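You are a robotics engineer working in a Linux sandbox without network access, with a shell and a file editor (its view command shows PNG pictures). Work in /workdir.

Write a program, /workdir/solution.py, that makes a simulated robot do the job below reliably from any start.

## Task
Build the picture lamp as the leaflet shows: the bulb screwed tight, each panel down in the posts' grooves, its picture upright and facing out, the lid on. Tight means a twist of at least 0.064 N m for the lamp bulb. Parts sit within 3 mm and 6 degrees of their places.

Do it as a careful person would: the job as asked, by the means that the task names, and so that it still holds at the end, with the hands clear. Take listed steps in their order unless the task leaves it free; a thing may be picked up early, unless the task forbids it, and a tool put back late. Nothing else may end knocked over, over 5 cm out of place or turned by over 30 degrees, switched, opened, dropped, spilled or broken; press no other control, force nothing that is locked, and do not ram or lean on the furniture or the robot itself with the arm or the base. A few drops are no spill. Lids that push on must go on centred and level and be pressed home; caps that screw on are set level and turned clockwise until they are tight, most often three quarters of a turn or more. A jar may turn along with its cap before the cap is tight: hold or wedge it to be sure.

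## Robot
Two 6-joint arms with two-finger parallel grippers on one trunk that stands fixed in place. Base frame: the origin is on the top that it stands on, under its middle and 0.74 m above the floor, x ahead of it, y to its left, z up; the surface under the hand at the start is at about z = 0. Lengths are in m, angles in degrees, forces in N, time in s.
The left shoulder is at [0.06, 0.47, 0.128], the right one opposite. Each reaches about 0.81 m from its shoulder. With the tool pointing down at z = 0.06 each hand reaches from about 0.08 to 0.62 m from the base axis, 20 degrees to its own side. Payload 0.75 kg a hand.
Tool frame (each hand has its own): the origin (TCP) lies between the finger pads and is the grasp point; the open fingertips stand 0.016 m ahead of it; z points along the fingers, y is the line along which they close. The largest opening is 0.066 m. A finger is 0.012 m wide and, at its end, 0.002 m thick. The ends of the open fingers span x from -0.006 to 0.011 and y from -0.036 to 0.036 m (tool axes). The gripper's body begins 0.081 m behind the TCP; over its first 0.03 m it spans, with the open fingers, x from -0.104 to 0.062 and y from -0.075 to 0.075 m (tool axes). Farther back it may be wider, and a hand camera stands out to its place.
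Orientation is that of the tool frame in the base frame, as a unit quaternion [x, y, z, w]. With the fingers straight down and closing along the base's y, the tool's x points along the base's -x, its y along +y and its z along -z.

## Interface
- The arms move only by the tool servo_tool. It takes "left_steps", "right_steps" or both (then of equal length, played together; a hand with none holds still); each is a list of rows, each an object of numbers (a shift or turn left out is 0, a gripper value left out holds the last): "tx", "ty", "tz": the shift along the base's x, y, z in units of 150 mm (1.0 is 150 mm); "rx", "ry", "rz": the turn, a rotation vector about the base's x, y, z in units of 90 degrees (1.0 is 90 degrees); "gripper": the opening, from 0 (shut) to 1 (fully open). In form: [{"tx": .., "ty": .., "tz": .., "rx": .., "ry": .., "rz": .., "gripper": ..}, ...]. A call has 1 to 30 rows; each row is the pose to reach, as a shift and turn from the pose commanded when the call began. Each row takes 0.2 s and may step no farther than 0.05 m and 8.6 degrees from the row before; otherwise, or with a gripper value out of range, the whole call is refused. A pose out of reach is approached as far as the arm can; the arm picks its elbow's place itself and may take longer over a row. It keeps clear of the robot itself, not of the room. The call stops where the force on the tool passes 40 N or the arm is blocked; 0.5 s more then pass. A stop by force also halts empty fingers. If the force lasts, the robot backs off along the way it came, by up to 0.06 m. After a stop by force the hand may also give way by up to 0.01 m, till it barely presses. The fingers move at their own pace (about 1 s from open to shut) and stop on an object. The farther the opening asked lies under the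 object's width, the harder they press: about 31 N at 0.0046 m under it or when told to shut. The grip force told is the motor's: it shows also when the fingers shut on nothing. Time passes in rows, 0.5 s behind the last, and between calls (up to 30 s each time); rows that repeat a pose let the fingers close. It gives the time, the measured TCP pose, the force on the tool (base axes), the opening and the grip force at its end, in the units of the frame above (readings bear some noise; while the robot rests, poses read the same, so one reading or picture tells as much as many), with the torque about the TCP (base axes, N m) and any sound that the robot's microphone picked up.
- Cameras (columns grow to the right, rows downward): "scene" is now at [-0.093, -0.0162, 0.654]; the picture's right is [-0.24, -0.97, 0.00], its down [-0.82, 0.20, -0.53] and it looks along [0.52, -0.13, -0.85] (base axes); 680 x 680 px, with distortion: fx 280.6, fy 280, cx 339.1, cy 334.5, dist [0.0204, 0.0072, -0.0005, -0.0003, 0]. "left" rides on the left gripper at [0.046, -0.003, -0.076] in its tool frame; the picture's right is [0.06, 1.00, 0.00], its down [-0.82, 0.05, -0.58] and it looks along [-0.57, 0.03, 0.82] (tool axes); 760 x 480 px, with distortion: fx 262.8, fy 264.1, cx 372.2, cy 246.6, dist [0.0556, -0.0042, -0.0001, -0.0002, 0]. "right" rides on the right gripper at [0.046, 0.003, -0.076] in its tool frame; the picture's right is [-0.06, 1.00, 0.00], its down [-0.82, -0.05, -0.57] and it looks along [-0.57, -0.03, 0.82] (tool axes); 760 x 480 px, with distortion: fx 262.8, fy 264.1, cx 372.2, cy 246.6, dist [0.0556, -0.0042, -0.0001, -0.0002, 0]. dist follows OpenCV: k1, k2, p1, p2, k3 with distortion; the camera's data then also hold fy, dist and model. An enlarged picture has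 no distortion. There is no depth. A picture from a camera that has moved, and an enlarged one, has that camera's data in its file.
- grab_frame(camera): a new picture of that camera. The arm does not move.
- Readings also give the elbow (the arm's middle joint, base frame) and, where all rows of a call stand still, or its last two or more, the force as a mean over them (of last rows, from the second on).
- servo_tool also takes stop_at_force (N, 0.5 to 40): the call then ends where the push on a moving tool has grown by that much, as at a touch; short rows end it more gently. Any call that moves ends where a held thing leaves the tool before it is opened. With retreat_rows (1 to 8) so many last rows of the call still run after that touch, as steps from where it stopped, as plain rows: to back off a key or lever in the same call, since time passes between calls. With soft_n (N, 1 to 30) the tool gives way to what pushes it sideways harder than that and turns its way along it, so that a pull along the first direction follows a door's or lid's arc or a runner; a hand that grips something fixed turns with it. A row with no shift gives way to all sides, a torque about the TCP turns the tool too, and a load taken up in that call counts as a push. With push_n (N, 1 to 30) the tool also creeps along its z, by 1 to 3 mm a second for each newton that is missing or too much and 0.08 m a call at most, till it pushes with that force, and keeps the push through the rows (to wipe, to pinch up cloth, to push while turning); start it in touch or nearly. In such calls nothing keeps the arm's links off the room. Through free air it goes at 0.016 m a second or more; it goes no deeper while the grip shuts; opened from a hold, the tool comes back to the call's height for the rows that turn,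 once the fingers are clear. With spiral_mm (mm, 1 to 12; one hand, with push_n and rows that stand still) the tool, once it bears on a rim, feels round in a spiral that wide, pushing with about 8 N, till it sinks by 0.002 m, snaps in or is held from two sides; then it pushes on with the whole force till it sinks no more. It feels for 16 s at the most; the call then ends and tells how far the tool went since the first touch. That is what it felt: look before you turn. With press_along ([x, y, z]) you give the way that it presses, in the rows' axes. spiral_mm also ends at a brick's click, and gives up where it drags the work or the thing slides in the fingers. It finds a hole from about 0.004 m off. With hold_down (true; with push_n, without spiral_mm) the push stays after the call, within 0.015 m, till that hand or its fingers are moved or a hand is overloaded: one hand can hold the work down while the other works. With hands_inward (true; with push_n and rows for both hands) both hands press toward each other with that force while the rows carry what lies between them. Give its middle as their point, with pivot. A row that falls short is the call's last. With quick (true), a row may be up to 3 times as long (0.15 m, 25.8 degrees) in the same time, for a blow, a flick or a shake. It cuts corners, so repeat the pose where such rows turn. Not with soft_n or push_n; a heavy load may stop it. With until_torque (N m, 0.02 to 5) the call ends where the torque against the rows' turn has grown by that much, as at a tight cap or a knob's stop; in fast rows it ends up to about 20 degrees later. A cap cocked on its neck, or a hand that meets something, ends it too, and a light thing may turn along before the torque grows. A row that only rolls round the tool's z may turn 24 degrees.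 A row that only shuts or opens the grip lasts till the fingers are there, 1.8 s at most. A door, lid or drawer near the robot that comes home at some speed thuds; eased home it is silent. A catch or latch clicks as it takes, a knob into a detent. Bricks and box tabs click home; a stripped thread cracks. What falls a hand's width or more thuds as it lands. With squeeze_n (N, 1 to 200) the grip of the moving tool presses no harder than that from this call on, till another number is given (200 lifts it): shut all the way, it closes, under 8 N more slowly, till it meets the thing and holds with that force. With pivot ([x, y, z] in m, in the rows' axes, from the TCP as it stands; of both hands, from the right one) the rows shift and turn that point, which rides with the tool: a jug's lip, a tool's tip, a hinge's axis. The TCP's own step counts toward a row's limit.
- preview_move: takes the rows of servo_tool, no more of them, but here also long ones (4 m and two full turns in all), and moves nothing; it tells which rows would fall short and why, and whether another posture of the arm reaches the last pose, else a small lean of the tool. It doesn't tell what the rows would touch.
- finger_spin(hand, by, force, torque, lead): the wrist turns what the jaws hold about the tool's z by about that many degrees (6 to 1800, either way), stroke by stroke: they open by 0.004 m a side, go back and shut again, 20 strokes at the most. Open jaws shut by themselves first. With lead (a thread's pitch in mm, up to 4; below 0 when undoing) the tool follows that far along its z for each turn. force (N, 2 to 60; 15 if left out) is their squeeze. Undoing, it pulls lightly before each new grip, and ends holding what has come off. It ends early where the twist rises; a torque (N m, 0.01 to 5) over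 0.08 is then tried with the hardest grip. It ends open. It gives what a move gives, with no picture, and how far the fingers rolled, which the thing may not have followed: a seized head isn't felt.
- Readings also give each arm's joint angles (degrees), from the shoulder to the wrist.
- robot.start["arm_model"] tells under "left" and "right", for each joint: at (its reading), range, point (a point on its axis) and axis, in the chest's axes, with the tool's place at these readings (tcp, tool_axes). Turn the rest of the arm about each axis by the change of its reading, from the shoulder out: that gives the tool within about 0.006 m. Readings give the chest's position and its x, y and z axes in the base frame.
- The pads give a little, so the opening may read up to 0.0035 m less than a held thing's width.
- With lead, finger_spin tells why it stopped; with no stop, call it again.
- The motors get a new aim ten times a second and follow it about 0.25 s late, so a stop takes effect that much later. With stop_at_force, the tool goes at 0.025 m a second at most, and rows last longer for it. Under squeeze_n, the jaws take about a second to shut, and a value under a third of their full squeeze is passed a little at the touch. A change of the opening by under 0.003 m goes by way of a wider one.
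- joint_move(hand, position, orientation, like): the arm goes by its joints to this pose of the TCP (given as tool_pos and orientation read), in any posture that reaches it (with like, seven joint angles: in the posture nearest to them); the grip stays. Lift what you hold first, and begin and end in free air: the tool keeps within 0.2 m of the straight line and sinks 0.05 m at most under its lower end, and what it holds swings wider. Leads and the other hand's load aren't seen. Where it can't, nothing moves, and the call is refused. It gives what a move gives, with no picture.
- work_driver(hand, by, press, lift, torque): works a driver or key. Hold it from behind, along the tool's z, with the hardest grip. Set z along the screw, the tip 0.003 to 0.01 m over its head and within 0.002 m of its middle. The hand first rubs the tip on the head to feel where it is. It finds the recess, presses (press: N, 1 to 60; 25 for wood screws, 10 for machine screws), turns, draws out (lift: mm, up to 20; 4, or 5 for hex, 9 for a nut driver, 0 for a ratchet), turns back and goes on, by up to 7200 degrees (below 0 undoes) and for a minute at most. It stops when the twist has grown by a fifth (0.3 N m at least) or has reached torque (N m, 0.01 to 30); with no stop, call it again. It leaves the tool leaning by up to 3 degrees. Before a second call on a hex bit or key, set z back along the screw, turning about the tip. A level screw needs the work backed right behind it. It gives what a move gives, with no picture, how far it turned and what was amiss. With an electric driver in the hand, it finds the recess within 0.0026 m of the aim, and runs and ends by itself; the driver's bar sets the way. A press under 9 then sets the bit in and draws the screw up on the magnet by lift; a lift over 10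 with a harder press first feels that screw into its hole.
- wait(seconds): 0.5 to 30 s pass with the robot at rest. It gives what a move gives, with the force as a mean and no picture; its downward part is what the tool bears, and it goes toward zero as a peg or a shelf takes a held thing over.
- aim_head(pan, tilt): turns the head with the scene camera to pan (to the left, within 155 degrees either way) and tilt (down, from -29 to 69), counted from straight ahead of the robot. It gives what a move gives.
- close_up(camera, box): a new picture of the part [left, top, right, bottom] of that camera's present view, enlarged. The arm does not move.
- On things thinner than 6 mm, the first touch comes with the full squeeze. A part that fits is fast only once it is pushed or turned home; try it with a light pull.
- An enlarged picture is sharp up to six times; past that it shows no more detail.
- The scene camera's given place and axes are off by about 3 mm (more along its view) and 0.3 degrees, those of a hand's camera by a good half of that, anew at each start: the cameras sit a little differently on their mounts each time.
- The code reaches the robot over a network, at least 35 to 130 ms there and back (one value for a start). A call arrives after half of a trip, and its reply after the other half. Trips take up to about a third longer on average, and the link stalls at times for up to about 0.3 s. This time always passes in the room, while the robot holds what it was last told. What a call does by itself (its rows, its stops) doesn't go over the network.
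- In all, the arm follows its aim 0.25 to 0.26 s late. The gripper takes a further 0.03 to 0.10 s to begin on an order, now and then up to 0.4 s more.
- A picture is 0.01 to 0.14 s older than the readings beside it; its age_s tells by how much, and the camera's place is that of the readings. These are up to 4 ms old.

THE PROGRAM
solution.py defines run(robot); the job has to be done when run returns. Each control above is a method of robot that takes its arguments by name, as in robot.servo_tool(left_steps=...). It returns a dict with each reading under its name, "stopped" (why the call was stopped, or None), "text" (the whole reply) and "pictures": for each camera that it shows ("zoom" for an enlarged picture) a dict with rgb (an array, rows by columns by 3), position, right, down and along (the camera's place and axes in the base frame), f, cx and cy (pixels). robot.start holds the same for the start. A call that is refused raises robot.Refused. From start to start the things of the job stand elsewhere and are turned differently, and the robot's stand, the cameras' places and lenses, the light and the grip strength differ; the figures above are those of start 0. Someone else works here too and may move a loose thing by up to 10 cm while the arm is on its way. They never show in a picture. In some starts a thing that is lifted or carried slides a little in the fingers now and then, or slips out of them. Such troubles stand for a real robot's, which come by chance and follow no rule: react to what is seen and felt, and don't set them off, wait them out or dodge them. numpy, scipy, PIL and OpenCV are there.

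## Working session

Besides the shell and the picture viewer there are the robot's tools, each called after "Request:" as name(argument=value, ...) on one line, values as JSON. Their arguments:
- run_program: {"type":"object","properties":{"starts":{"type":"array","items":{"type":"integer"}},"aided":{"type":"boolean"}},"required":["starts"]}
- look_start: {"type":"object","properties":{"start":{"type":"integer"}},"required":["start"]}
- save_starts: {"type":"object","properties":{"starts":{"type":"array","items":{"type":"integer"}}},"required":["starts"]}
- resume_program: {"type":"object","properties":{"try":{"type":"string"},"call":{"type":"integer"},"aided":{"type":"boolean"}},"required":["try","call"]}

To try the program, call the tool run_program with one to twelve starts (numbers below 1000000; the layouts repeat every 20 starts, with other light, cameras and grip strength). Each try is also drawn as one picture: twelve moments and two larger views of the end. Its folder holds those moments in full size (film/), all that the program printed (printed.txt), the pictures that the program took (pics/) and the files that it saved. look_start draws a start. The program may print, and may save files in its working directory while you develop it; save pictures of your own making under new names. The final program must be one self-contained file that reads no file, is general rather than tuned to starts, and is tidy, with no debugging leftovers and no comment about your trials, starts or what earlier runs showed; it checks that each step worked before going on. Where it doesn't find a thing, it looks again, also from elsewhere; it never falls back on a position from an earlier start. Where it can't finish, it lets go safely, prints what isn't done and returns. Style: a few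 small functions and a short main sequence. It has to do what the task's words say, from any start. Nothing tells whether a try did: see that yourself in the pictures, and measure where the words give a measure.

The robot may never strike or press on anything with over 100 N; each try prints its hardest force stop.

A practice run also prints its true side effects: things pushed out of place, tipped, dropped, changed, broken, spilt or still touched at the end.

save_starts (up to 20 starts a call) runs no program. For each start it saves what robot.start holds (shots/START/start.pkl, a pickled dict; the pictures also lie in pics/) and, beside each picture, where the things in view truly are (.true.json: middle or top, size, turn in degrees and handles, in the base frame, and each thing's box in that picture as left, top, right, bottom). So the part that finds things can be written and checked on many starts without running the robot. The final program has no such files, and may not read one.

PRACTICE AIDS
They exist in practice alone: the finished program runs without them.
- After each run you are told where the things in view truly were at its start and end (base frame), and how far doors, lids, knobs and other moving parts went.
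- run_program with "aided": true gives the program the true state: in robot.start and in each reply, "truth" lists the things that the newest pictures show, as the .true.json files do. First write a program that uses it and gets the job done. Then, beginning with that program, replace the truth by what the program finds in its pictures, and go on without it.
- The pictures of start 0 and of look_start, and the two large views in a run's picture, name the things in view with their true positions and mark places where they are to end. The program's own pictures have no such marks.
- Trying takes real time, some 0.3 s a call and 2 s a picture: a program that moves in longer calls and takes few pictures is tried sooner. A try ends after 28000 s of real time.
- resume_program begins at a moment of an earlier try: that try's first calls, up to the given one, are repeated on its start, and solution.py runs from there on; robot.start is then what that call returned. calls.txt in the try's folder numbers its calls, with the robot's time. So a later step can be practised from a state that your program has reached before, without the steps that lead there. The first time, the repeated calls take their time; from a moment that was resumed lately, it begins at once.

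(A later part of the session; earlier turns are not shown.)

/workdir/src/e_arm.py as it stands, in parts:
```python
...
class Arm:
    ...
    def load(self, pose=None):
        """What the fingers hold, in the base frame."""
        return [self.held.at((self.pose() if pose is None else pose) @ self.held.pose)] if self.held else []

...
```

View /workdir/leaf_check.png

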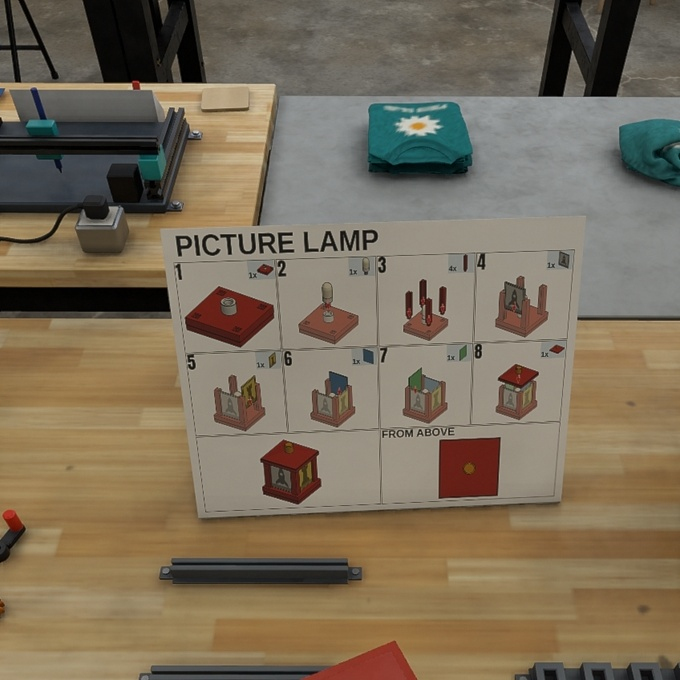

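Request:
run_program(starts=[300,301,303,306,307,310,312,317,318,319])

```text
start 300: the program ran to its end; ended at 743 s after 420 calls; force stops 0; side effects: none; picture: runs/032_start300/film.png
truly, at the start (base frame, m): lamp base middle [0.173, -0.069, 0.022], turned 137.0 degrees; corner post middle [0.24, -0.182, 0.053], turned 90.0 degrees; corner post middle [0.24, -0.229, 0.053], turned 90.0 degrees; corner post middle [0.24, -0.276, 0.053], turned 0.0 degrees; corner post middle [0.24, -0.323, 0.053], turned -90.0 degrees; white picture panel middle [0.371, 0.06, 0.044], turned -90.0 degrees; yellow picture panel middle [0.241, 0.165, 0.044], turned -90.0 degrees; blue picture panel middle [0.241, 0.06, 0.044], turned -90.0 degrees; green picture panel middle [0.371, 0.165, 0.044], turned -90.0 degrees; lamp lid middle [0.367, -0.341, 0.021], turned -120.0 degrees; lamp bulb middle [0.333, -0.193, 0.033], turned -163.0 degrees; leaflet middle [0.554, -0.013, 0.133], turned -86.0 degrees; wiring chart middle [0.47, -0.496, 0.098], turned 0.0 degrees; sun gear middle [0.32, 0.395, 0.028], turned -90.0 degrees; gearbox crank middle [0.41, 0.4, 0.016], turned -20.0 degrees; shaft cap middle [0.24, 0.405, 0.006], turned 0.0 degrees
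truly, at the end (base frame, m): lamp base middle [0.156, 0.007, 0.022], turned 114.0 degrees; corner post middle [0.103, 0.027, 0.062], turned 114.0 degrees; corner post middle [0.208, -0.014, 0.062], turned -66.0 degrees; corner post middle [0.135, -0.046, 0.062], turned -156.0 degrees; white picture panel middle [0.194, 0.023, 0.067], turned 114.0 degrees; blue picture panel middle [0.118, -0.01, 0.067], turned -66.0 degrees; green picture panel middle [0.173, -0.032, 0.067], turned 24.0 degrees; lamp lid middle [0.156, 0.007, 0.123], turned -157.0 degrees; lamp bulb middle [0.156, 0.007, 0.06], turned -153.0 degrees; shaft cap middle [0.24, 0.405, 0.006], turned 0.0 degrees; sun gear middle [0.32, 0.395, 0.028], turned -90.0 degrees; planet gear middle [0.232, 0.479, 0.009], turned -68.0 degrees; planet gear middle [0.298, 0.459, 0.009], turned -68.0 degrees; gearbox crank middle [0.41, 0.4, 0.016], turned -20.0 degrees; planet gear middle [0.298, 0.527, 0.009], turned -79.0 degrees; middle carrier middle [0.383, 0.482, 0.02], turned -70.0 degrees
The lamp is built.

start 301: the program ran to its end; ended at 708 s after 413 calls; force stops 0; side effects: none; picture: runs/032_start301/film.png
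truly, at the start (base frame, m): lamp base middle [0.382, -0.02, 0.022], turned -83.0 degrees; corner post middle [0.24, -0.132, 0.053], turned 90.0 degrees; corner post middle [0.24, -0.179, 0.053], turned 90.0 degrees; corner post middle [0.24, -0.226, 0.053], turned 0.0 degrees; corner post middle [0.24, -0.273, 0.053], turned -90.0 degrees; white picture panel middle [0.371, 0.11, 0.044], turned -90.0 degrees; yellow picture panel middle [0.241, 0.215, 0.044], turned -90.0 degrees; blue picture panel middle [0.241, 0.11, 0.044], turned -90.0 degrees; green picture panel middle [0.371, 0.215, 0.044], turned -90.0 degrees; lamp lid middle [0.373, -0.245, 0.021], turned -14.0 degrees; lamp bulb middle [0.188, -0.221, 0.033], turned 29.0 degrees; wiring chart middle [0.47, -0.446, 0.098], turned 0.0 degrees; leaflet middle [0.642, -0.095, 0.133], turned -77.0 degrees; sun gear middle [0.32, 0.445, 0.028], turned -90.0 degrees; gearbox crank middle [0.41, 0.45, 0.016], turned -20.0 degrees; shaft cap middle [0.24, 0.455, 0.006], turned 0.0 degrees
truly, at the end (base frame, m): lamp base middle [0.172, -0.002, 0.022], turned -50.0 degrees; corner post middle [0.177, 0.054, 0.062], turned 41.0 degrees; corner post middle [0.116, 0.003, 0.062], turned 130.0 degrees; corner post middle [0.229, -0.007, 0.062], turned -50.0 degrees; corner post middle [0.168, -0.059, 0.062], turned -140.0 degrees; white picture panel middle [0.204, 0.024, 0.067], turned 130.0 degrees; yellow picture panel middle [0.146, 0.029, 0.067], turned -140.0 degrees; blue picture panel middle [0.141, -0.029, 0.067], turned -50.0 degrees; green picture panel middle [0.199, -0.035, 0.067], turned 40.0 degrees; lamp lid middle [0.173, -0.002, 0.123], turned -50.0 degrees; shaft cap middle [0.24, 0.455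, 0.006], turned 0.0 degrees; sun gear middle [0.32, 0.445, 0.028], turned -90.0 degrees; planet gear middle [0.298, 0.509, 0.009], turned -68.0 degrees; planet gear middle [0.232, 0.529, 0.009], turned -68.0 degrees; gearbox crank middle [0.41, 0.45, 0.016], turned -20.0 degrees; wiring chart middle [0.47, -0.446, 0.098], turned 0.0 degrees
The lamp is built.

start 303: the simulator could not run this start; take another

start 306: the program ran to its end; ended at 720 s after 415 calls; force stops 0; side effects: none; picture: runs/032_start306/film.png
truly, at the start (base frame, m): lamp base middle [0.07, 0.17, 0.022], turned -117.0 degrees; corner post middle [0.24, 0.068, 0.053], turned 90.0 degrees; corner post middle [0.24, 0.021, 0.053], turned 90.0 degrees; corner post middle [0.24, -0.026, 0.053], turned 0.0 degrees; corner post middle [0.24, -0.073, 0.053], turned -90.0 degrees; white picture panel middle [0.371, 0.31, 0.044], turned -90.0 degrees; yellow picture panel middle [0.241, 0.415, 0.044], turned -90.0 degrees; blue picture panel middle [0.241, 0.31, 0.044], turned -90.0 degrees; green picture panel middle [0.371, 0.415, 0.044], turned -90.0 degrees; lamp lid middle [0.364, 0.072, 0.021], turned 150.0 degrees; lamp bulb middle [0.362, -0.096, 0.033], turned -101.0 degrees; wiring chart middle [0.47, -0.246, 0.098], turned 0.0 degrees; leaflet middle [0.601, 0.168, 0.133], turned -87.0 degrees; sun gear middle [0.32, 0.645, 0.028], turned -90.0 degrees; shaft cap middle [0.24, 0.655, 0.006], turned 0.0 degrees; gearbox crank middle [0.41, 0.65, 0.016], turned -20.0 degrees
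truly, at the end (base frame, m): lamp base middle [0.153, -0.002, 0.022], turned 171.0 degrees; corner post middle [0.12, 0.043, 0.062], turned 81.0 degrees; corner post middle [0.199, 0.03, 0.062], turned -9.0 degrees; corner post middle [0.107, -0.036, 0.062], turned 171.0 degrees; corner post middle [0.186, -0.049, 0.062], turned -99.0 degrees; white picture panel middle [0.16, 0.038, 0.067], turned 171.0 degrees; yellow picture panel middle [0.112, 0.004, 0.067], turned -99.0 degrees; blue picture panel middle [0.146, -0.044, 0.067], turned -10.0 degrees; green picture panel middle [0.194, -0.01, 0.067], turned 81.0 degrees; lamp lid middle [0.153, -0.003, 0.123], turned 81.0 degrees; lamp bulb middle [0.153, -0.002, 0.06], turned -109.0 degrees; wiring chart middle [0.47, -0.246, 0.098], turned 0.0 degrees; sun gear middle [0.32, 0.645, 0.028], turned -90.0 degrees; shaft cap middle [0.24, 0.655, 0.006], turned 0.0 degrees
The lamp is built.

start 307: the program ran to its end; ended at 35 s after 34 calls; force stops 0; side effects: none; picture: runs/032_start307/film.png
truly, at the start (base frame, m): lamp base middle [0.338, -0.069, 0.022], turned 163.0 degrees; corner post middle [0.24, -0.229, 0.053], turned 90.0 degrees; corner post middle [0.24, -0.276, 0.053], turned 0.0 degrees; corner post middle [0.24, -0.323, 0.053], turned -90.0 degrees; white picture panel middle [0.371, 0.06, 0.044], turned -90.0 degrees; yellow picture panel middle [0.241, 0.165, 0.044], turned -90.0 degrees; blue picture panel middle [0.241, 0.06, 0.044], turned -90.0 degrees; green picture panel middle [0.371, 0.165, 0.044], turned -90.0 degrees; lamp lid middle [0.096, -0.238, 0.021], turned -71.0 degrees; lamp bulb middle [0.324, -0.237, 0.033], turned 136.0 degrees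; leaflet middle [0.543, -0.019, 0.133], turned -87.0 degrees; wiring chart middle [0.47, -0.496, 0.098], turned 0.0 degrees; sun gear middle [0.32, 0.395, 0.028], turned -90.0 degrees; gearbox crank middle [0.41, 0.4, 0.016], turned -20.0 degrees; planet gear middle [0.298, 0.459, 0.009], turned -68.0 degrees
truly, at the end (base frame, m): lamp base middle [0.338, -0.069, 0.022], turned 163.0 degrees; corner post middle [0.24, -0.182, 0.053], turned 90.0 degrees; corner post middle [0.24, -0.229, 0.053], turned 90.0 degrees; corner post middle [0.24, -0.276, 0.053], turned 0.0 degrees; corner post middle [0.24, -0.323, 0.053], turned -90.0 degrees; white picture panel middle [0.371, 0.06, 0.044], turned -90.0 degrees; yellow picture panel middle [0.241, 0.165, 0.044], turned -90.0 degrees; blue picture panel middle [0.241, 0.06, 0.044], turned -90.0 degrees; green picture panel middle [0.371, 0.165, 0.044], turned -90.0 degrees; lamp lid middle [0.096, -0.238, 0.021], turned -71.0 degrees; lamp bulb middle [0.324, -0.237, 0.033], turned 136.0 degrees; sun gear middle [0.32, 0.395, 0.028], turned -90.0 degrees; gearbox crank middle [0.41, 0.4, 0.016], turned -20.0 degrees; planet gear middle [0.298, 0.527, 0.009], turned -79.0 degrees; middle carrier middle [0.383, 0.482, 0.02], turned -70.0 degrees; planet gear middle [0.232, 0.547, 0.009], turned -79.0 degrees
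Trouble: no such method
Trouble: no such method
Trouble: no such method
Trouble: no such method
Not done: finding the parts, setting out the base, setting the bulb in, screwing the bulb tight, post 1, post 2, post 3, post 4, the white panel, the yellow panel, the blue panel, the green panel, the lid

start 310: the program ran to its end; ended at 767 s after 424 calls; force stops 0; side effects: none; picture: runs/032_start310/film.png
truly, at the start (base frame, m): lamp base middle [0.136, -0.011, 0.022], turned 81.0 degrees; corner post middle [0.24, -0.132, 0.053], turned 90.0 degrees; corner post middle [0.24, -0.179, 0.053], turned 90.0 degrees; corner post middle [0.24, -0.226, 0.053], turned 0.0 degrees; corner post middle [0.24, -0.273, 0.053], turned -90.0 degrees; white picture panel middle [0.371, 0.11, 0.044], turned -90.0 degrees; yellow picture panel middle [0.241, 0.215, 0.044], turned -90.0 degrees; blue picture panel middle [0.241, 0.11, 0.044], turned -90.0 degrees; green picture panel middle [0.371, 0.215, 0.044], turned -90.0 degrees; lamp lid middle [0.346, -0.111, 0.021], turned -98.0 degrees; lamp bulb middle [0.324, -0.311, 0.033], turned 71.0 degrees; wiring chart middle [0.47, -0.446, 0.098], turned 0.0 degrees; leaflet middle [0.638, -0.064, 0.133], turned -81.0 degrees; sun gear middle [0.32, 0.445, 0.028], turned -90.0 degrees
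truly, at the end (base frame, m): lamp base middle [0.172, 0.0, 0.022], turned 43.0 degrees; corner post middle [0.174, 0.056, 0.062], turned 44.0 degrees; corner post middle [0.115, 0.002, 0.062], turned 133.0 degrees; corner post middle [0.228, -0.002, 0.062], turned -47.0 degrees; corner post middle [0.17, -0.057, 0.062], turned -137.0 degrees; white picture panel middle [0.2, -0.03, 0.067], turned 43.0 degrees; blue picture panel middle [0.144, 0.03, 0.067], turned -137.0 degrees; green picture panel middle [0.141, -0.028, 0.067], turned -47.0 degrees; lamp lid middle [0.172, 0.0, 0.123], turned -137.0 degrees; shaft cap middle [0.24, 0.455, 0.006], turned 0.0 degrees; sun gear middle [0.32, 0.445, 0.028], turned -90.0 degrees; planet gear middle [0.298, 0.509, 0.009], turned -68.0 degrees; planet gear middle [0.232, 0.529, 0.009], turned -68.0 degrees; wiring chart middle [0.47, -0.446, 0.098], turned 0.0 degrees; gearbox crank middle [0.41, 0.45, 0.016], turned -20.0 degrees; middle carrier middle [0.383, 0.532, 0.02], turned -70.0 degrees
The lamp is built.

start 312: the program ran to its end; ended at 719 s after 419 calls; force stops 0; side effects: none; picture: runs/032_start312/film.png
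truly, at the start (base frame, m): lamp base middle [0.316, -0.09, 0.022], turned 6.0 degrees; corner post middle [0.19, -0.182, 0.053], turned 90.0 degrees; corner post middle [0.19, -0.229, 0.053], turned 90.0 degrees; corner post middle [0.19, -0.276, 0.053], turned 0.0 degrees; corner post middle [0.19, -0.323, 0.053], turned -90.0 degrees; white picture panel middle [0.321, 0.06, 0.044], turned -90.0 degrees; yellow picture panel middle [0.191, 0.165, 0.044], turned -90.0 degrees; blue picture panel middle [0.191, 0.06, 0.044], turned -90.0 degrees; green picture panel middle [0.321, 0.165, 0.044], turned -90.0 degrees; lamp lid middle [0.081, -0.222, 0.021], turned -144.0 degrees; lamp bulb middle [0.154, -0.098, 0.033], turned -167.0 degrees; wiring chart middle [0.42, -0.496, 0.098], turned 0.0 degrees; leaflet middle [0.545, -0.125, 0.133], turned -96.0 degrees; sun gear middle [0.27, 0.395, 0.028], turned -90.0 degrees; gearbox crank middle [0.36, 0.4, 0.016], turned -20.0 degrees
truly, at the end (base frame, m): lamp base middle [0.257, -0.042, 0.022], turned 29.0 degrees; corner post middle [0.273, 0.013, 0.062], turned 29.0 degrees; corner post middle [0.203, -0.026, 0.062], turned 119.0 degrees; corner post middle [0.311, -0.058, 0.062], turned -61.0 degrees; corner post middle [0.241, -0.096, 0.062], turned -151.0 degrees; white picture panel middle [0.237, -0.005, 0.067], turned -151.0 degrees; yellow picture panel middle [0.22, -0.062, 0.067], turned -62.0 degrees; blue picture panel middle [0.276, -0.078, 0.067], turned 28.0 degrees; green picture panel middle [0.293, -0.022, 0.067], turned 119.0 degrees; lamp lid middle [0.256, -0.042, 0.123], turned -151.0 degrees; sun gear middle [0.27, 0.395, 0.028], turned -90.0 degrees; shaft cap middle [0.19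, 0.405, 0.006], turned 0.0 degrees; planet gear middle [0.248, 0.459, 0.009], turned -68.0 degrees; gearbox crank middle [0.36, 0.4, 0.016], turned -20.0 degrees; planet gear middle [0.182, 0.479, 0.009], turned -68.0 degrees; middle carrier middle [0.333, 0.482, 0.02], turned -70.0 degrees
The lamp is built.

start 317: the program ran to its end; ended at 733 s after 412 calls; force stops 0; side effects: none; picture: runs/032_start317/film.png
truly, at the start (base frame, m): lamp base middle [0.412, -0.035, 0.022], turned 11.0 degrees; corner post middle [0.24, -0.132, 0.053], turned 90.0 degrees; corner post middle [0.24, -0.179, 0.053], turned 90.0 degrees; corner post middle [0.24, -0.226, 0.053], turned 0.0 degrees; corner post middle [0.24, -0.273, 0.053], turned -90.0 degrees; white picture panel middle [0.371, 0.11, 0.044], turned -90.0 degrees; yellow picture panel middle [0.241, 0.215, 0.044], turned -90.0 degrees; blue picture panel middle [0.241, 0.11, 0.044], turned -90.0 degrees; green picture panel middle [0.371, 0.215, 0.044], turned -90.0 degrees; lamp lid middle [0.343, -0.18, 0.021], turned 180.0 degrees; lamp bulb middle [0.422, -0.269, 0.033], turned 43.0 degrees; leaflet middle [0.617, -0.029, 0.133], turned -84.0 degrees; wiring chart middle [0.47, -0.446, 0.098], turned 0.0 degrees; sun gear middle [0.32, 0.445, 0.028], turned -90.0 degrees; gearbox crank middle [0.41, 0.45, 0.016], turned -20.0 degrees; shaft cap middle [0.24, 0.455, 0.006], turned 0.0 degrees
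truly, at the end (base frame, m): lamp base middle [0.173, -0.006, 0.022], turned 42.0 degrees; corner post middle [0.175, 0.05, 0.062], turned 41.0 degrees; corner post middle [0.116, -0.004, 0.062], turned 132.0 degrees; corner post middle [0.229, -0.009, 0.062], turned -47.0 degrees; corner post middle [0.17, -0.063, 0.062], turned -138.0 degrees; white picture panel middle [0.145, 0.025, 0.067], turned -138.0 degrees; yellow picture panel middle [0.142, -0.034, 0.067], turned -48.0 degrees; blue picture panel middle [0.201, -0.037, 0.067], turned 42.0 degrees; green picture panel middle [0.203, 0.021, 0.067], turned 132.0 degrees; lamp lid middle [0.173, -0.006, 0.123], turned 132.0 degrees; lamp bulb middle [0.173, -0.006, 0.06], turned 70.0 degrees; shaft cap middle [0.24, 0.455, 0.006], turned 0.0 degrees; sun gear middle [0.32, 0.445, 0.028], turned -90.0 degrees; planet gear middle [0.298, 0.509, 0.009], turned -68.0 degrees; planet gear middle [0.232, 0.529, 0.009], turned -68.0 degrees; wiring chart middle [0.47, -0.446, 0.098], turned 0.0 degrees
The lamp is built.

start 318: the program ran to its end; ended at 756 s after 417 calls; force stops 0; side effects: none; picture: runs/032_start318/film.png
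truly, at the start (base frame, m): lamp base middle [0.382, -0.182, 0.022], turned -74.0 degrees; corner post middle [0.24, -0.032, 0.053], turned 90.0 degrees; corner post middle [0.24, -0.079, 0.053], turned 90.0 degrees; corner post middle [0.24, -0.126, 0.053], turned 0.0 degrees; corner post middle [0.24, -0.173, 0.053], turned -90.0 degrees; white picture panel middle [0.371, 0.21, 0.044], turned -90.0 degrees; yellow picture panel middle [0.241, 0.315, 0.044], turned -90.0 degrees; blue picture panel middle [0.241, 0.21, 0.044], turned -90.0 degrees; green picture panel middle [0.371, 0.315, 0.044], turned -90.0 degrees; lamp lid middle [0.108, 0.109, 0.021], turned 174.0 degrees; lamp bulb middle [0.323, -0.01, 0.033], turned -58.0 degrees; leaflet middle [0.533, 0.181, 0.133], turned -84.0 degrees; wiring chart middle [0.47, -0.346, 0.098], turned 0.0 degrees
truly, at the end (base frame, m): lamp base middle [0.152, -0.029, 0.022], turned -24.0 degrees; corner post middle [0.132, 0.023, 0.062], turned 66.0 degrees; corner post middle [0.205, -0.009, 0.062], turned -23.0 degrees; corner post middle [0.099, -0.05, 0.062], turned 156.0 degrees; corner post middle [0.173, -0.082, 0.062], turned -115.0 degrees; white picture panel middle [0.191, -0.046, 0.067], turned 66.0 degrees; yellow picture panel middle [0.169, 0.008, 0.067], turned 156.0 degrees; blue picture panel middle [0.114, -0.013, 0.067], turned -114.0 degrees; green picture panel middle [0.136, -0.068, 0.067], turned -23.0 degrees; lamp lid middle [0.153, -0.029, 0.123], turned -114.0 degrees; lamp bulb middle [0.152, -0.029, 0.06], turned -7.0 degrees; wiring chart middle [0.47, -0.346, 0.098], turned 0.0 degrees; sun gear middle [0.32, 0.545, 0.028], turned -90.0 degrees; shaft cap middle [0.24,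 0.555, 0.006], turned 0.0 degrees; leaflet middle [0.533, 0.181, 0.133], turned -84.0 degrees; gearbox crank middle [0.41, 0.55, 0.016], turned -20.0 degrees
The lamp is built.

start 319: the program ran to its end; ended at 763 s after 415 calls; force stops 0; side effects: none; picture: runs/032_start319/film.png
truly, at the start (base frame, m): lamp base middle [0.403, -0.042, 0.022], turned -172.0 degrees; corner post middle [0.24, -0.132, 0.053], turned 90.0 degrees; corner post middle [0.24, -0.179, 0.053], turned 90.0 degrees; corner post middle [0.24, -0.226, 0.053], turned 0.0 degrees; corner post middle [0.24, -0.273, 0.053], turned -90.0 degrees; white picture panel middle [0.371, 0.11, 0.044], turned -90.0 degrees; yellow picture panel middle [0.241, 0.215, 0.044], turned -90.0 degrees; blue picture panel middle [0.241, 0.11, 0.044], turned -90.0 degrees; green picture panel middle [0.371, 0.215, 0.044], turned -90.0 degrees; lamp lid middle [0.388, -0.242, 0.021], turned 174.0 degrees; lamp bulb middle [0.209, -0.061, 0.033], turned -113.0 degrees; leaflet middle [0.606, -0.044, 0.133], turned -91.0 degrees; wiring chart middle [0.47, -0.446, 0.098], turned 0.0 degrees; sun gear middle [0.32, 0.445, 0.028], turned -90.0 degrees; gearbox crank middle [0.41, 0.45, 0.016], turned -20.0 degrees; shaft cap middle [0.24, 0.455, 0.006], turned 0.0 degrees
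truly, at the end (base frame, m): lamp base middle [0.147, 0.014, 0.022], turned -140.0 degrees; corner post middle [0.152, 0.071, 0.062], turned 40.0 degrees; corner post middle [0.091, 0.019, 0.062], turned 130.0 degrees; corner post middle [0.204, 0.009, 0.062], turned -50.0 degrees; corner post middle [0.142, -0.042, 0.062], turned -140.0 degrees; white picture panel middle [0.115, -0.012, 0.067], turned -50.0 degrees; yellow picture panel middle [0.174, -0.017, 0.067], turned 40.0 degrees; blue picture panel middle [0.179, 0.041, 0.067], turned 130.0 degrees; green picture panel middle [0.121, 0.046, 0.067], turned -140.0 degrees; lamp lid middle [0.148, 0.014, 0.123], turned 130.0 degrees; shaft cap middle [0.24, 0.455, 0.006], turned 0.0 degrees; sun gear middle [0.32, 0.445, 0.028], turned -90.0 degrees; planet gear middle [0.298, 0.509, 0.009], turned -68.0 degrees; planet gear middle [0.232, 0.529, 0.009], turned -68.0 degrees; wiring chart middle [0.47, -0.446, 0.098], turned 0.0 degrees; gearbox crank middle [0.41, 0.45, 0.016], turned -20.0 degrees
The lamp is built.
```

```bash
cd /workdir && cat runs/032_start307/calls.txt; ls runs/032_start307/pics; cat runs/032_start307/pics/000_scene.json; cat runs/032_start306/pics/000_scene.json
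```

```text
1 2.2 s joint_move
2 3.0 s joint_move
3 3.8 s servo_tool
4 7.6 s servo_tool
5 8.4 s servo_tool
6 11.1 s servo_tool
7 12.2 s servo_tool
8 12.9 s servo_tool
9 14.3 s servo_tool
10 15.1 s joint_move
11 16.1 s servo_tool
12 16.8 s servo_tool
13 18.2 s servo_tool
14 19.0 s joint_move
15 20.0 s servo_tool
16 20.8 s servo_tool
17 22.2 s servo_tool
18 22.9 s joint_move
19 23.9 s servo_tool
20 24.7 s servo_tool
21 26.1 s servo_tool
22 26.8 s joint_move
23 27.9 s servo_tool
24 28.6 s servo_tool
25 30.0 s servo_tool
26 30.8 s joint_move
27 31.7 s servo_tool
28 32.5 s servo_tool
29 33.9 s servo_tool
30 34.7 s joint_move
000_left.json
000_left.png
000_right.json
000_right.png
000_scene.json
000_scene.png
{"position": [-1.5513, 0.8983, 1.6086], "right": [-0.7954, -0.6061, 0.0], "down": [-0.1578, 0.2071, -0.9655], "along": [0.5851, -0.768, -0.2604], "f": 426.4, "cx": 339.1, "cy": 334.5, "fy": 425.5, "dist": [0.0204, 0.0072, -0.0005, -0.0003, 0], "model": "radial", "age_s": 0.088}{"position": [-0.0978, 0.0185, 0.6499], "right": [0.2851, -0.9585, 0.0], "down": [-0.8423, -0.2505, -0.4773], "along": [0.4575, 0.1361, -0.8788], "f": 339.6, "cx": 339.1, "cy": 334.5, "fy": 338.9, "dist": [0.0204, 0.0072, -0.0005, -0.0003, 0], "model": "radial", "age_s": 0.035}
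```

View /workdir/runs/032_start307/film.png

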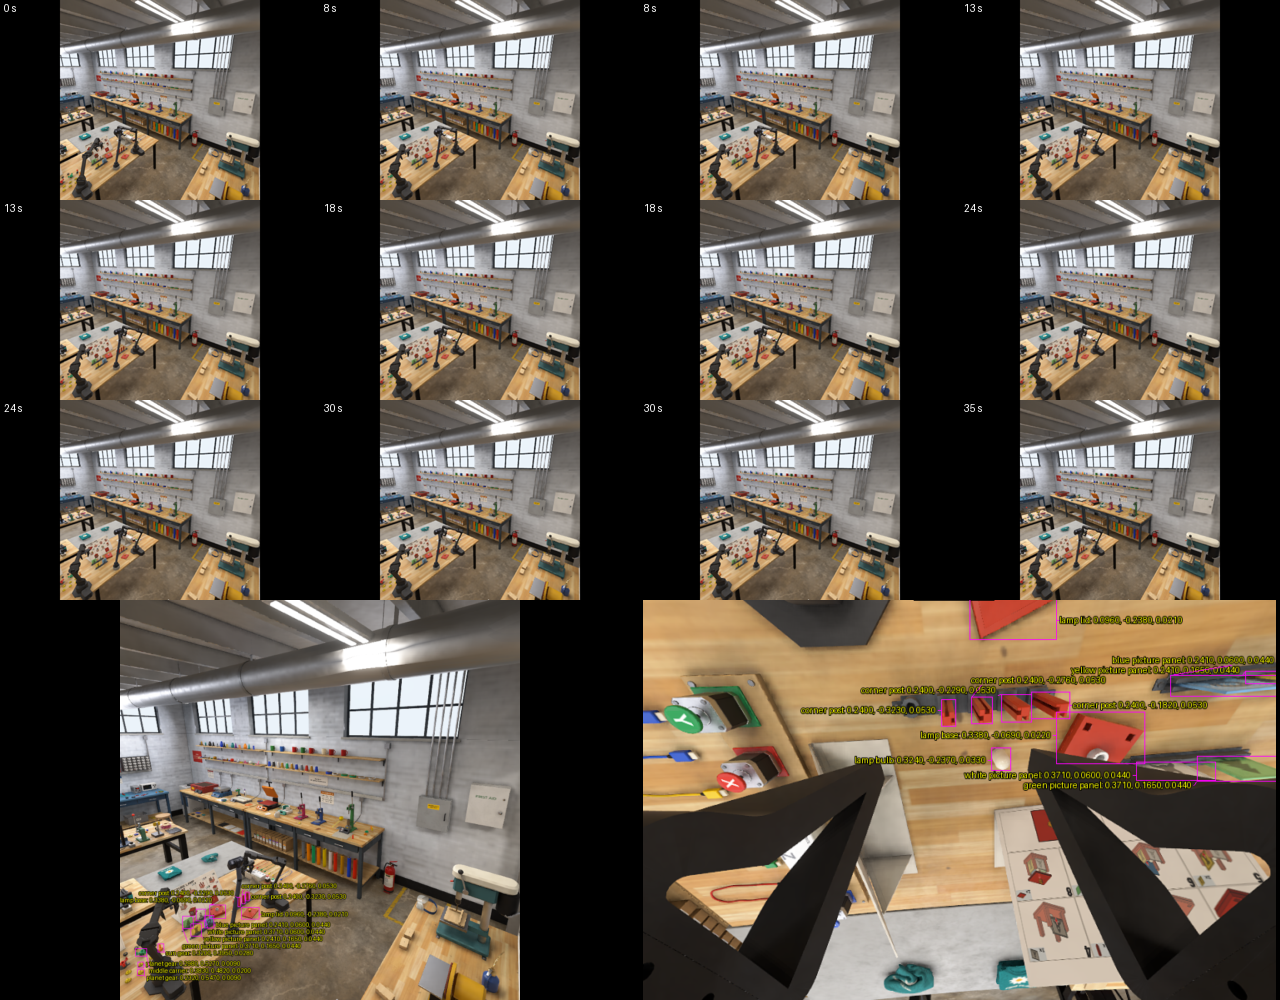

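Request:
save_starts(starts=[307,303])

```text
shots/307: start.pkl, pics/000_scene.true.json, pics/000_right.true.json, pics/000_left.true.json
start 303: the simulator could not run this start; take another
```

```bash
cd /workdir && python -c "
import pickle,glob,numpy as np
s=pickle.load(open('shots/307/start.pkl','rb'))
for k,v in s.items():
    if k=='pictures':
        for c,p in v.items(): print(c,{a:(b.shape if a=='rgb' else b) for a,b in p.items()})
    else: print(k,':',v)
print(len(glob.glob('shots/*')))
for f in sorted(glob.glob('shots/*/start.pkl'),key=lambda f:int(f.split('/')[1])):
    s=pickle.load(open(f,'rb'));p=s['pictures']['scene'];print(f.split('/')[1],p['position'],p['f'],s.get('head pan, tilt'))
"
```

```text
stopped : None
text : clock: 0.0
left_tool_pos: [0.3479, 0.0688, 0.2193]
left_orientation: [0.0, 1.0, 0.006, -0.003]
left_force: [-0.7, -0.6, -0.3]
left_torque: [-0.03, -0.04, 0.0]
left_finger_gap: 0.0658
left_finger_force: 0.0
left_joint angles: [54.3, 30.4, 0.0, 47.6, 0.0, 102.8, 54.3]
left_elbow: [0.1775, 0.3052, 0.3576]
right_tool_pos: [0.3654, -0.3327, 0.2572]
right_orientation: [-0.001, 1.0, -0.002, -0.004]
right_force: [0.5, 0.3, 0.1]
right_torque: [0.01, 0.01, 0.01]
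right_finger_gap: 0.0662
right_finger_force: 0.1
right_joint angles: [24.2, -4.1, 0.0, 89.2, 0.1, 95.5, 24.1]
right_elbow: [0.0922, -0.4545, 0.4323]
chest position: [0.0001, 0.0, 0.1279]
chest axes: [[1.0, 0.0, 0.0], [0.0, 1.0, 0.0], [0.0, 0.0, 1.0]]
clock : 0.0
left_tool_pos : [0.3479, 0.0688, 0.2193]
left_orientation : [0.0, 1.0, 0.006, -0.003]
left_force : [-0.7, -0.6, -0.3]
left_torque : [-0.03, -0.04, 0.0]
left_finger_gap : 0.0658
left_finger_force : 0.0
left_joint angles : [54.3, 30.4, 0.0, 47.6, 0.0, 102.8, 54.3]
left_elbow : [0.1775, 0.3052, 0.3576]
right_tool_pos : [0.3654, -0.3327, 0.2572]
right_orientation : [-0.001, 1.0, -0.002, -0.004]
right_force : [0.5, 0.3, 0.1]
right_torque : [0.01, 0.01, 0.01]
right_finger_gap : 0.0662
right_finger_force : 0.1
right_joint angles : [24.2, -4.1, 0.0, 89.2, 0.1, 95.5, 24.1]
right_elbow : [0.0922, -0.4545, 0.4323]
chest position : [0.0001, 0.0, 0.1279]
chest axes : [[1.0, 0.0, 0.0], [0.0, 1.0, 0.0], [0.0, 0.0, 1.0]]
scene {'position': array([-1.5513,  0.8983,  1.6086]), 'right': array([-0.7954, -0.6061,  0.    ]), 'down': array([-0.1578,  0.2071, -0.9655]), 'along': array([ 0.5851, -0.768 , -0.2604]), 'f': 426.4, 'cx': 339.1, 'cy': 334.5, 'fy': 425.5, 'dist': array([ 0.0204,  0.0072, -0.0005, -0.0003,  0.    ]), 'model': 'radial', 'age_s': 0.088, 'rgb': (680, 680, 3)}
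right {'position': array([ 0.3201, -0.3305,  0.3339]), 'right': array([ 0.0583,  0.9983, -0.0052]), 'down': array([ 0.8232, -0.0451,  0.566 ]), 'along': array([ 0.5648, -0.0373, -0.8244]), 'f': 262.8, 'cx': 372.2, 'cy': 246.6, 'fy': 264.1, 'dist': array([ 0.0556, -0.0042, -0.0001, -0.0002,  0.    ]), 'model': 'radial', 'age_s': 0.021, 'rgb': (480, 760, 3)}
left {'position': array([0.2997, 0.0647, 0.2968]), 'right': array([-0.0603,  0.9981,  0.0109]), 'down': array([0.8218, 0.0434, 0.5681]), 'along': array([ 0.5667,  0.0432, -0.8228]), 'f': 262.8, 'cx': 372.2, 'cy': 246.6, 'fy': 264.1, 'dist': array([ 0.0556, -0.0042, -0.0001, -0.0002,  0.    ]), 'model': 'radial', 'age_s': 0.02, 'rgb': (480, 760, 3)}
arm_model : {'left': {'at': [54.35, 30.39, 0.0, 47.62, 0.0, 102.81, 54.32], 'range': [[-175.0, 175.0], [-104.0, 70.0], [0.0, 0.0], [2.0, 178.0], [-175.0, 175.0], [-105.0, 126.0], [-175.0, 175.0]], 'point': [[0.06, 0.47, -0.048], [0.06, 0.47, 0.0], [0.06, 0.47, 0.0], [0.1784, 0.305, 0.2287], [0.2924, 0.146, 0.2703], [0.3494, 0.0665, 0.2911], [0.3486, 0.0677, 0.1863]], 'axis': [[0.0, 0.0, -1.0], [0.8126, 0.5829, 0.0], [0.0, 0.0, 0.0], [0.8126, 0.5829, 0.0], [-0.5702, 0.7948, -0.2078], [0.8126, 0.5829, -0.0001], [0.0084, -0.0116, 0.9999]], 'slides': [False, False, False, False, False, False, False], 'tcp': [0.3478, 0.0688, 0.0913], 'tool_axes': [[-1.0, -0.0004, 0.0076], [-0.0003, 0.9999, 0.0116], [-0.0076, 0.0116, -0.9999]]}, 'right': {'at': [24.19, -4.09, 0.0, 89.2, 0.06, 95.51, 24.06], 'range': [[-175.0, 175.0], [-104.0, 70.0], [0.0, 0.0], [2.0, 178.0], [-175.0, 175.0], [-105.0, 126.0], [-175.0, 175.0]], 'point': [[0.06, -0.47, -0.048], [0.06, -0.47, 0.0], [0.06, -0.47, 0.0], [0.0947, -0.4544, 0.3035], [0.2765, -0.3728, 0.3205], [0.3673, -0.332, 0.3291], [0.3663, -0.3323, 0.2243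]], 'axis': [[0.0, 0.0, 1.0], [-0.4097, 0.9122, 0.0], [0.0, 0.0, 0.0], [-0.4097, 0.9122, 0.0], [0.9089, 0.4082, 0.0852], [-0.4098, 0.9122, 0.001], [-0.0103, -0.0036, -0.9999]], 'slides': [False, False, False, False, False, False, False], 'tcp': [0.3654, -0.3327, 0.1293], 'tool_axes': [[-1.0, -0.0016, 0.0095], [-0.0016, 1.0, -0.0035], [-0.0095, -0.0036, -0.9999]]}}
21
0 [-0.093  -0.0162  0.654 ] 280.6 [-13.6, 57.9]
1 [-0.0916 -0.0007  0.6534] 282.3 [-0.6, 58.4]
2 [-0.0961 -0.0124  0.65  ] 301.1 [-11.0, 61.4]
3 [-0.0899  0.0019  0.6553] 255.8 [1.6, 56.9]
4 [-0.0824 -0.002   0.6651] 303.7 [-1.5, 49.3]
5 [-0.0913 -0.0102  0.6545] 350.5 [-8.5, 57.5]
6 [-0.1016  0.0222  0.6476] 326.7 [20.9, 63.5]
7 [-0.0929 -0.0172  0.6543] 260.6 [-14.4, 57.7]
8 [-0.0985  0.0088  0.6472] 301.9 [8.1, 63.9]
9 [-0.1001  0.006   0.6455] 272.6 [5.7, 65.5]
10 [-0.0991 -0.0047  0.6463] 319.7 [-4.4, 64.7]
11 [-0.0967 -0.0108  0.6492] 258.0 [-9.7, 62.1]
12 [-0.0985 -0.0162  0.6486] 304.7 [-14.8, 62.6]
13 [-0.0878 -0.008   0.6583] 305.4 [-6.3, 54.5]
14 [-0.0927 -0.0121  0.6534] 283.9 [-10.1, 58.5]
15 [-0.1049  0.0096  0.6422] 252.8 [9.9, 68.8]
16 [-0.1058  0.0137  0.6421] 270.4 [14.2, 68.8]
17 [-0.0921 -0.0025  0.6529] 278.4 [-2.2, 58.9]
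18 [-0.0958  0.007   0.6495] 345.0 [6.2, 61.8]
19 [-0.0941  0.0046  0.651 ] 304.2 [4.0, 60.5]
307 [-1.5513  0.8983  1.6086] 426.4 None
```

Request:
save_starts(starts=[1000,1001,1002,1003,1004,1005,1006,1007,1008,1009,1010,1011,1012,1013,1014,1015,1016,1017,1018,1019])

```text
shots/1000: start.pkl, pics/000_scene.true.json, pics/000_right.true.json, pics/000_left.true.json
shots/1001: start.pkl, pics/000_scene.true.json, pics/000_right.true.json, pics/000_left.true.json
shots/1002: start.pkl, pics/000_scene.true.json, pics/000_right.true.json, pics/000_left.true.json
shots/1003: start.pkl, pics/000_scene.true.json, pics/000_right.true.json, pics/000_left.true.json
shots/1004: start.pkl, pics/000_scene.true.json, pics/000_right.true.json, pics/000_left.true.json
shots/1005: start.pkl, pics/000_scene.true.json, pics/000_right.true.json, pics/000_left.true.json
shots/1006: start.pkl, pics/000_scene.true.json, pics/000_right.true.json, pics/000_left.true.json
shots/1007: start.pkl, pics/000_scene.true.json, pics/000_right.true.json, pics/000_left.true.json
shots/1008: start.pkl, pics/000_scene.true.json, pics/000_right.true.json, pics/000_left.true.json
shots/1009: start.pkl, pics/000_scene.true.json, pics/000_right.true.json, pics/000_left.true.json
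shots/1010: start.pkl, pics/000_scene.true.json, pics/000_right.true.json, pics/000_left.true.json
shots/1011: start.pkl, pics/000_scene.true.json, pics/000_right.true.json, pics/000_left.true.json
shots/1012: start.pkl, pics/000_scene.true.json, pics/000_right.true.json, pics/000_left.true.json
shots/1013: start.pkl, pics/000_scene.true.json, pics/000_right.true.json, pics/000_left.true.json
shots/1014: start.pkl, pics/000_scene.true.json, pics/000_right.true.json, pics/000_left.true.json
shots/1015: start.pkl, pics/000_scene.true.json, pics/000_right.true.json, pics/000_left.true.json
shots/1016: start.pkl, pics/000_scene.true.json, pics/000_right.true.json, pics/000_left.true.json
shots/1017: start.pkl, pics/000_scene.true.json, pics/000_right.true.json, pics/000_left.true.json
shots/1018: start.pkl, pics/000_scene.true.json, pics/000_right.true.json, pics/000_left.true.json
shots/1019: start.pkl, pics/000_scene.true.json, pics/000_right.true.json, pics/000_left.true.json
```

Request:
save_starts(starts=[1027,1047,1067,1087,1107,1127,1147,1167,1187,1207,1227,1247,1267,1287,1023,1043,1063,1083,1103,1123])

```text
shots/1027: start.pkl, pics/000_scene.true.json, pics/000_right.true.json, pics/000_left.true.json
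shots/1047: start.pkl, pics/000_scene.true.json, pics/000_right.true.json, pics/000_left.true.json
shots/1067: start.pkl, pics/000_scene.true.json, pics/000_right.true.json, pics/000_left.true.json
shots/1087: start.pkl, pics/000_scene.true.json, pics/000_right.true.json, pics/000_left.true.json
shots/1107: start.pkl, pics/000_scene.true.json, pics/000_right.true.json, pics/000_left.true.json
shots/1127: start.pkl, pics/000_scene.true.json, pics/000_right.true.json, pics/000_left.true.json
shots/1147: start.pkl, pics/000_scene.true.json, pics/000_right.true.json, pics/000_left.true.json
shots/1167: start.pkl, pics/000_scene.true.json, pics/000_right.true.json, pics/000_left.true.json
shots/1187: start.pkl, pics/000_scene.true.json, pics/000_right.true.json, pics/000_left.true.json
shots/1207: start.pkl, pics/000_scene.true.json, pics/000_right.true.json, pics/000_left.true.json
shots/1227: start.pkl, pics/000_scene.true.json, pics/000_right.true.json, pics/000_left.true.json
shots/1247: start.pkl, pics/000_scene.true.json, pics/000_right.true.json, pics/000_left.true.json
shots/1267: start.pkl, pics/000_scene.true.json, pics/000_right.true.json, pics/000_left.true.json
shots/1287: start.pkl, pics/000_scene.true.json, pics/000_right.true.json, pics/000_left.true.json
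shots/1023: start.pkl, pics/000_scene.true.json, pics/000_right.true.json, pics/000_left.true.json
shots/1043: start.pkl, pics/000_scene.true.json, pics/000_right.true.json, pics/000_left.true.json
shots/1063: start.pkl, pics/000_scene.true.json, pics/000_right.true.json, pics/000_left.true.json
shots/1083: start.pkl, pics/000_scene.true.json, pics/000_right.true.json, pics/000_left.true.json
shots/1103: start.pkl, pics/000_scene.true.json, pics/000_right.true.json, pics/000_left.true.json
shots/1123: start.pkl, pics/000_scene.true.json, pics/000_right.true.json, pics/000_left.true.json
```

```bash
cd /workdir && cat > cams.py <<'E'
import json,glob,sys
lo=int(sys.argv[1])
n=0
for f in sorted(glob.glob('shots/*/pics/000_scene.json'),key=lambda f:int(f.split('/')[1])):
    k=int(f.split('/')[1]);p=json.load(open(f))
    if k>=lo:
        n+=1
        if abs(p['position'][0]+.095)>.03 or abs(p['position'][2]-.65)>.03: print(k,k%20,p['position'],p['along'],p['f'])
print(n)
E
python cams.py 0; python - <<'E'
import json,glob
n=0
for f in sorted(glob.glob('/workdir/runs/*/pics/000_scene.json')):
    p=json.load(open(f));n+=1
    if abs(p['position'][0]+.095)>.03 or abs(p['position'][2]-.65)>.03: print(f,p['position'])
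print(n)
E
```

```text
307 7 [-1.5513, 0.8983, 1.6086] [0.5851, -0.768, -0.2604] 426.4
61
/workdir/runs/032_start307/pics/000_scene.json [-1.5513, 0.8983, 1.6086]
124
```

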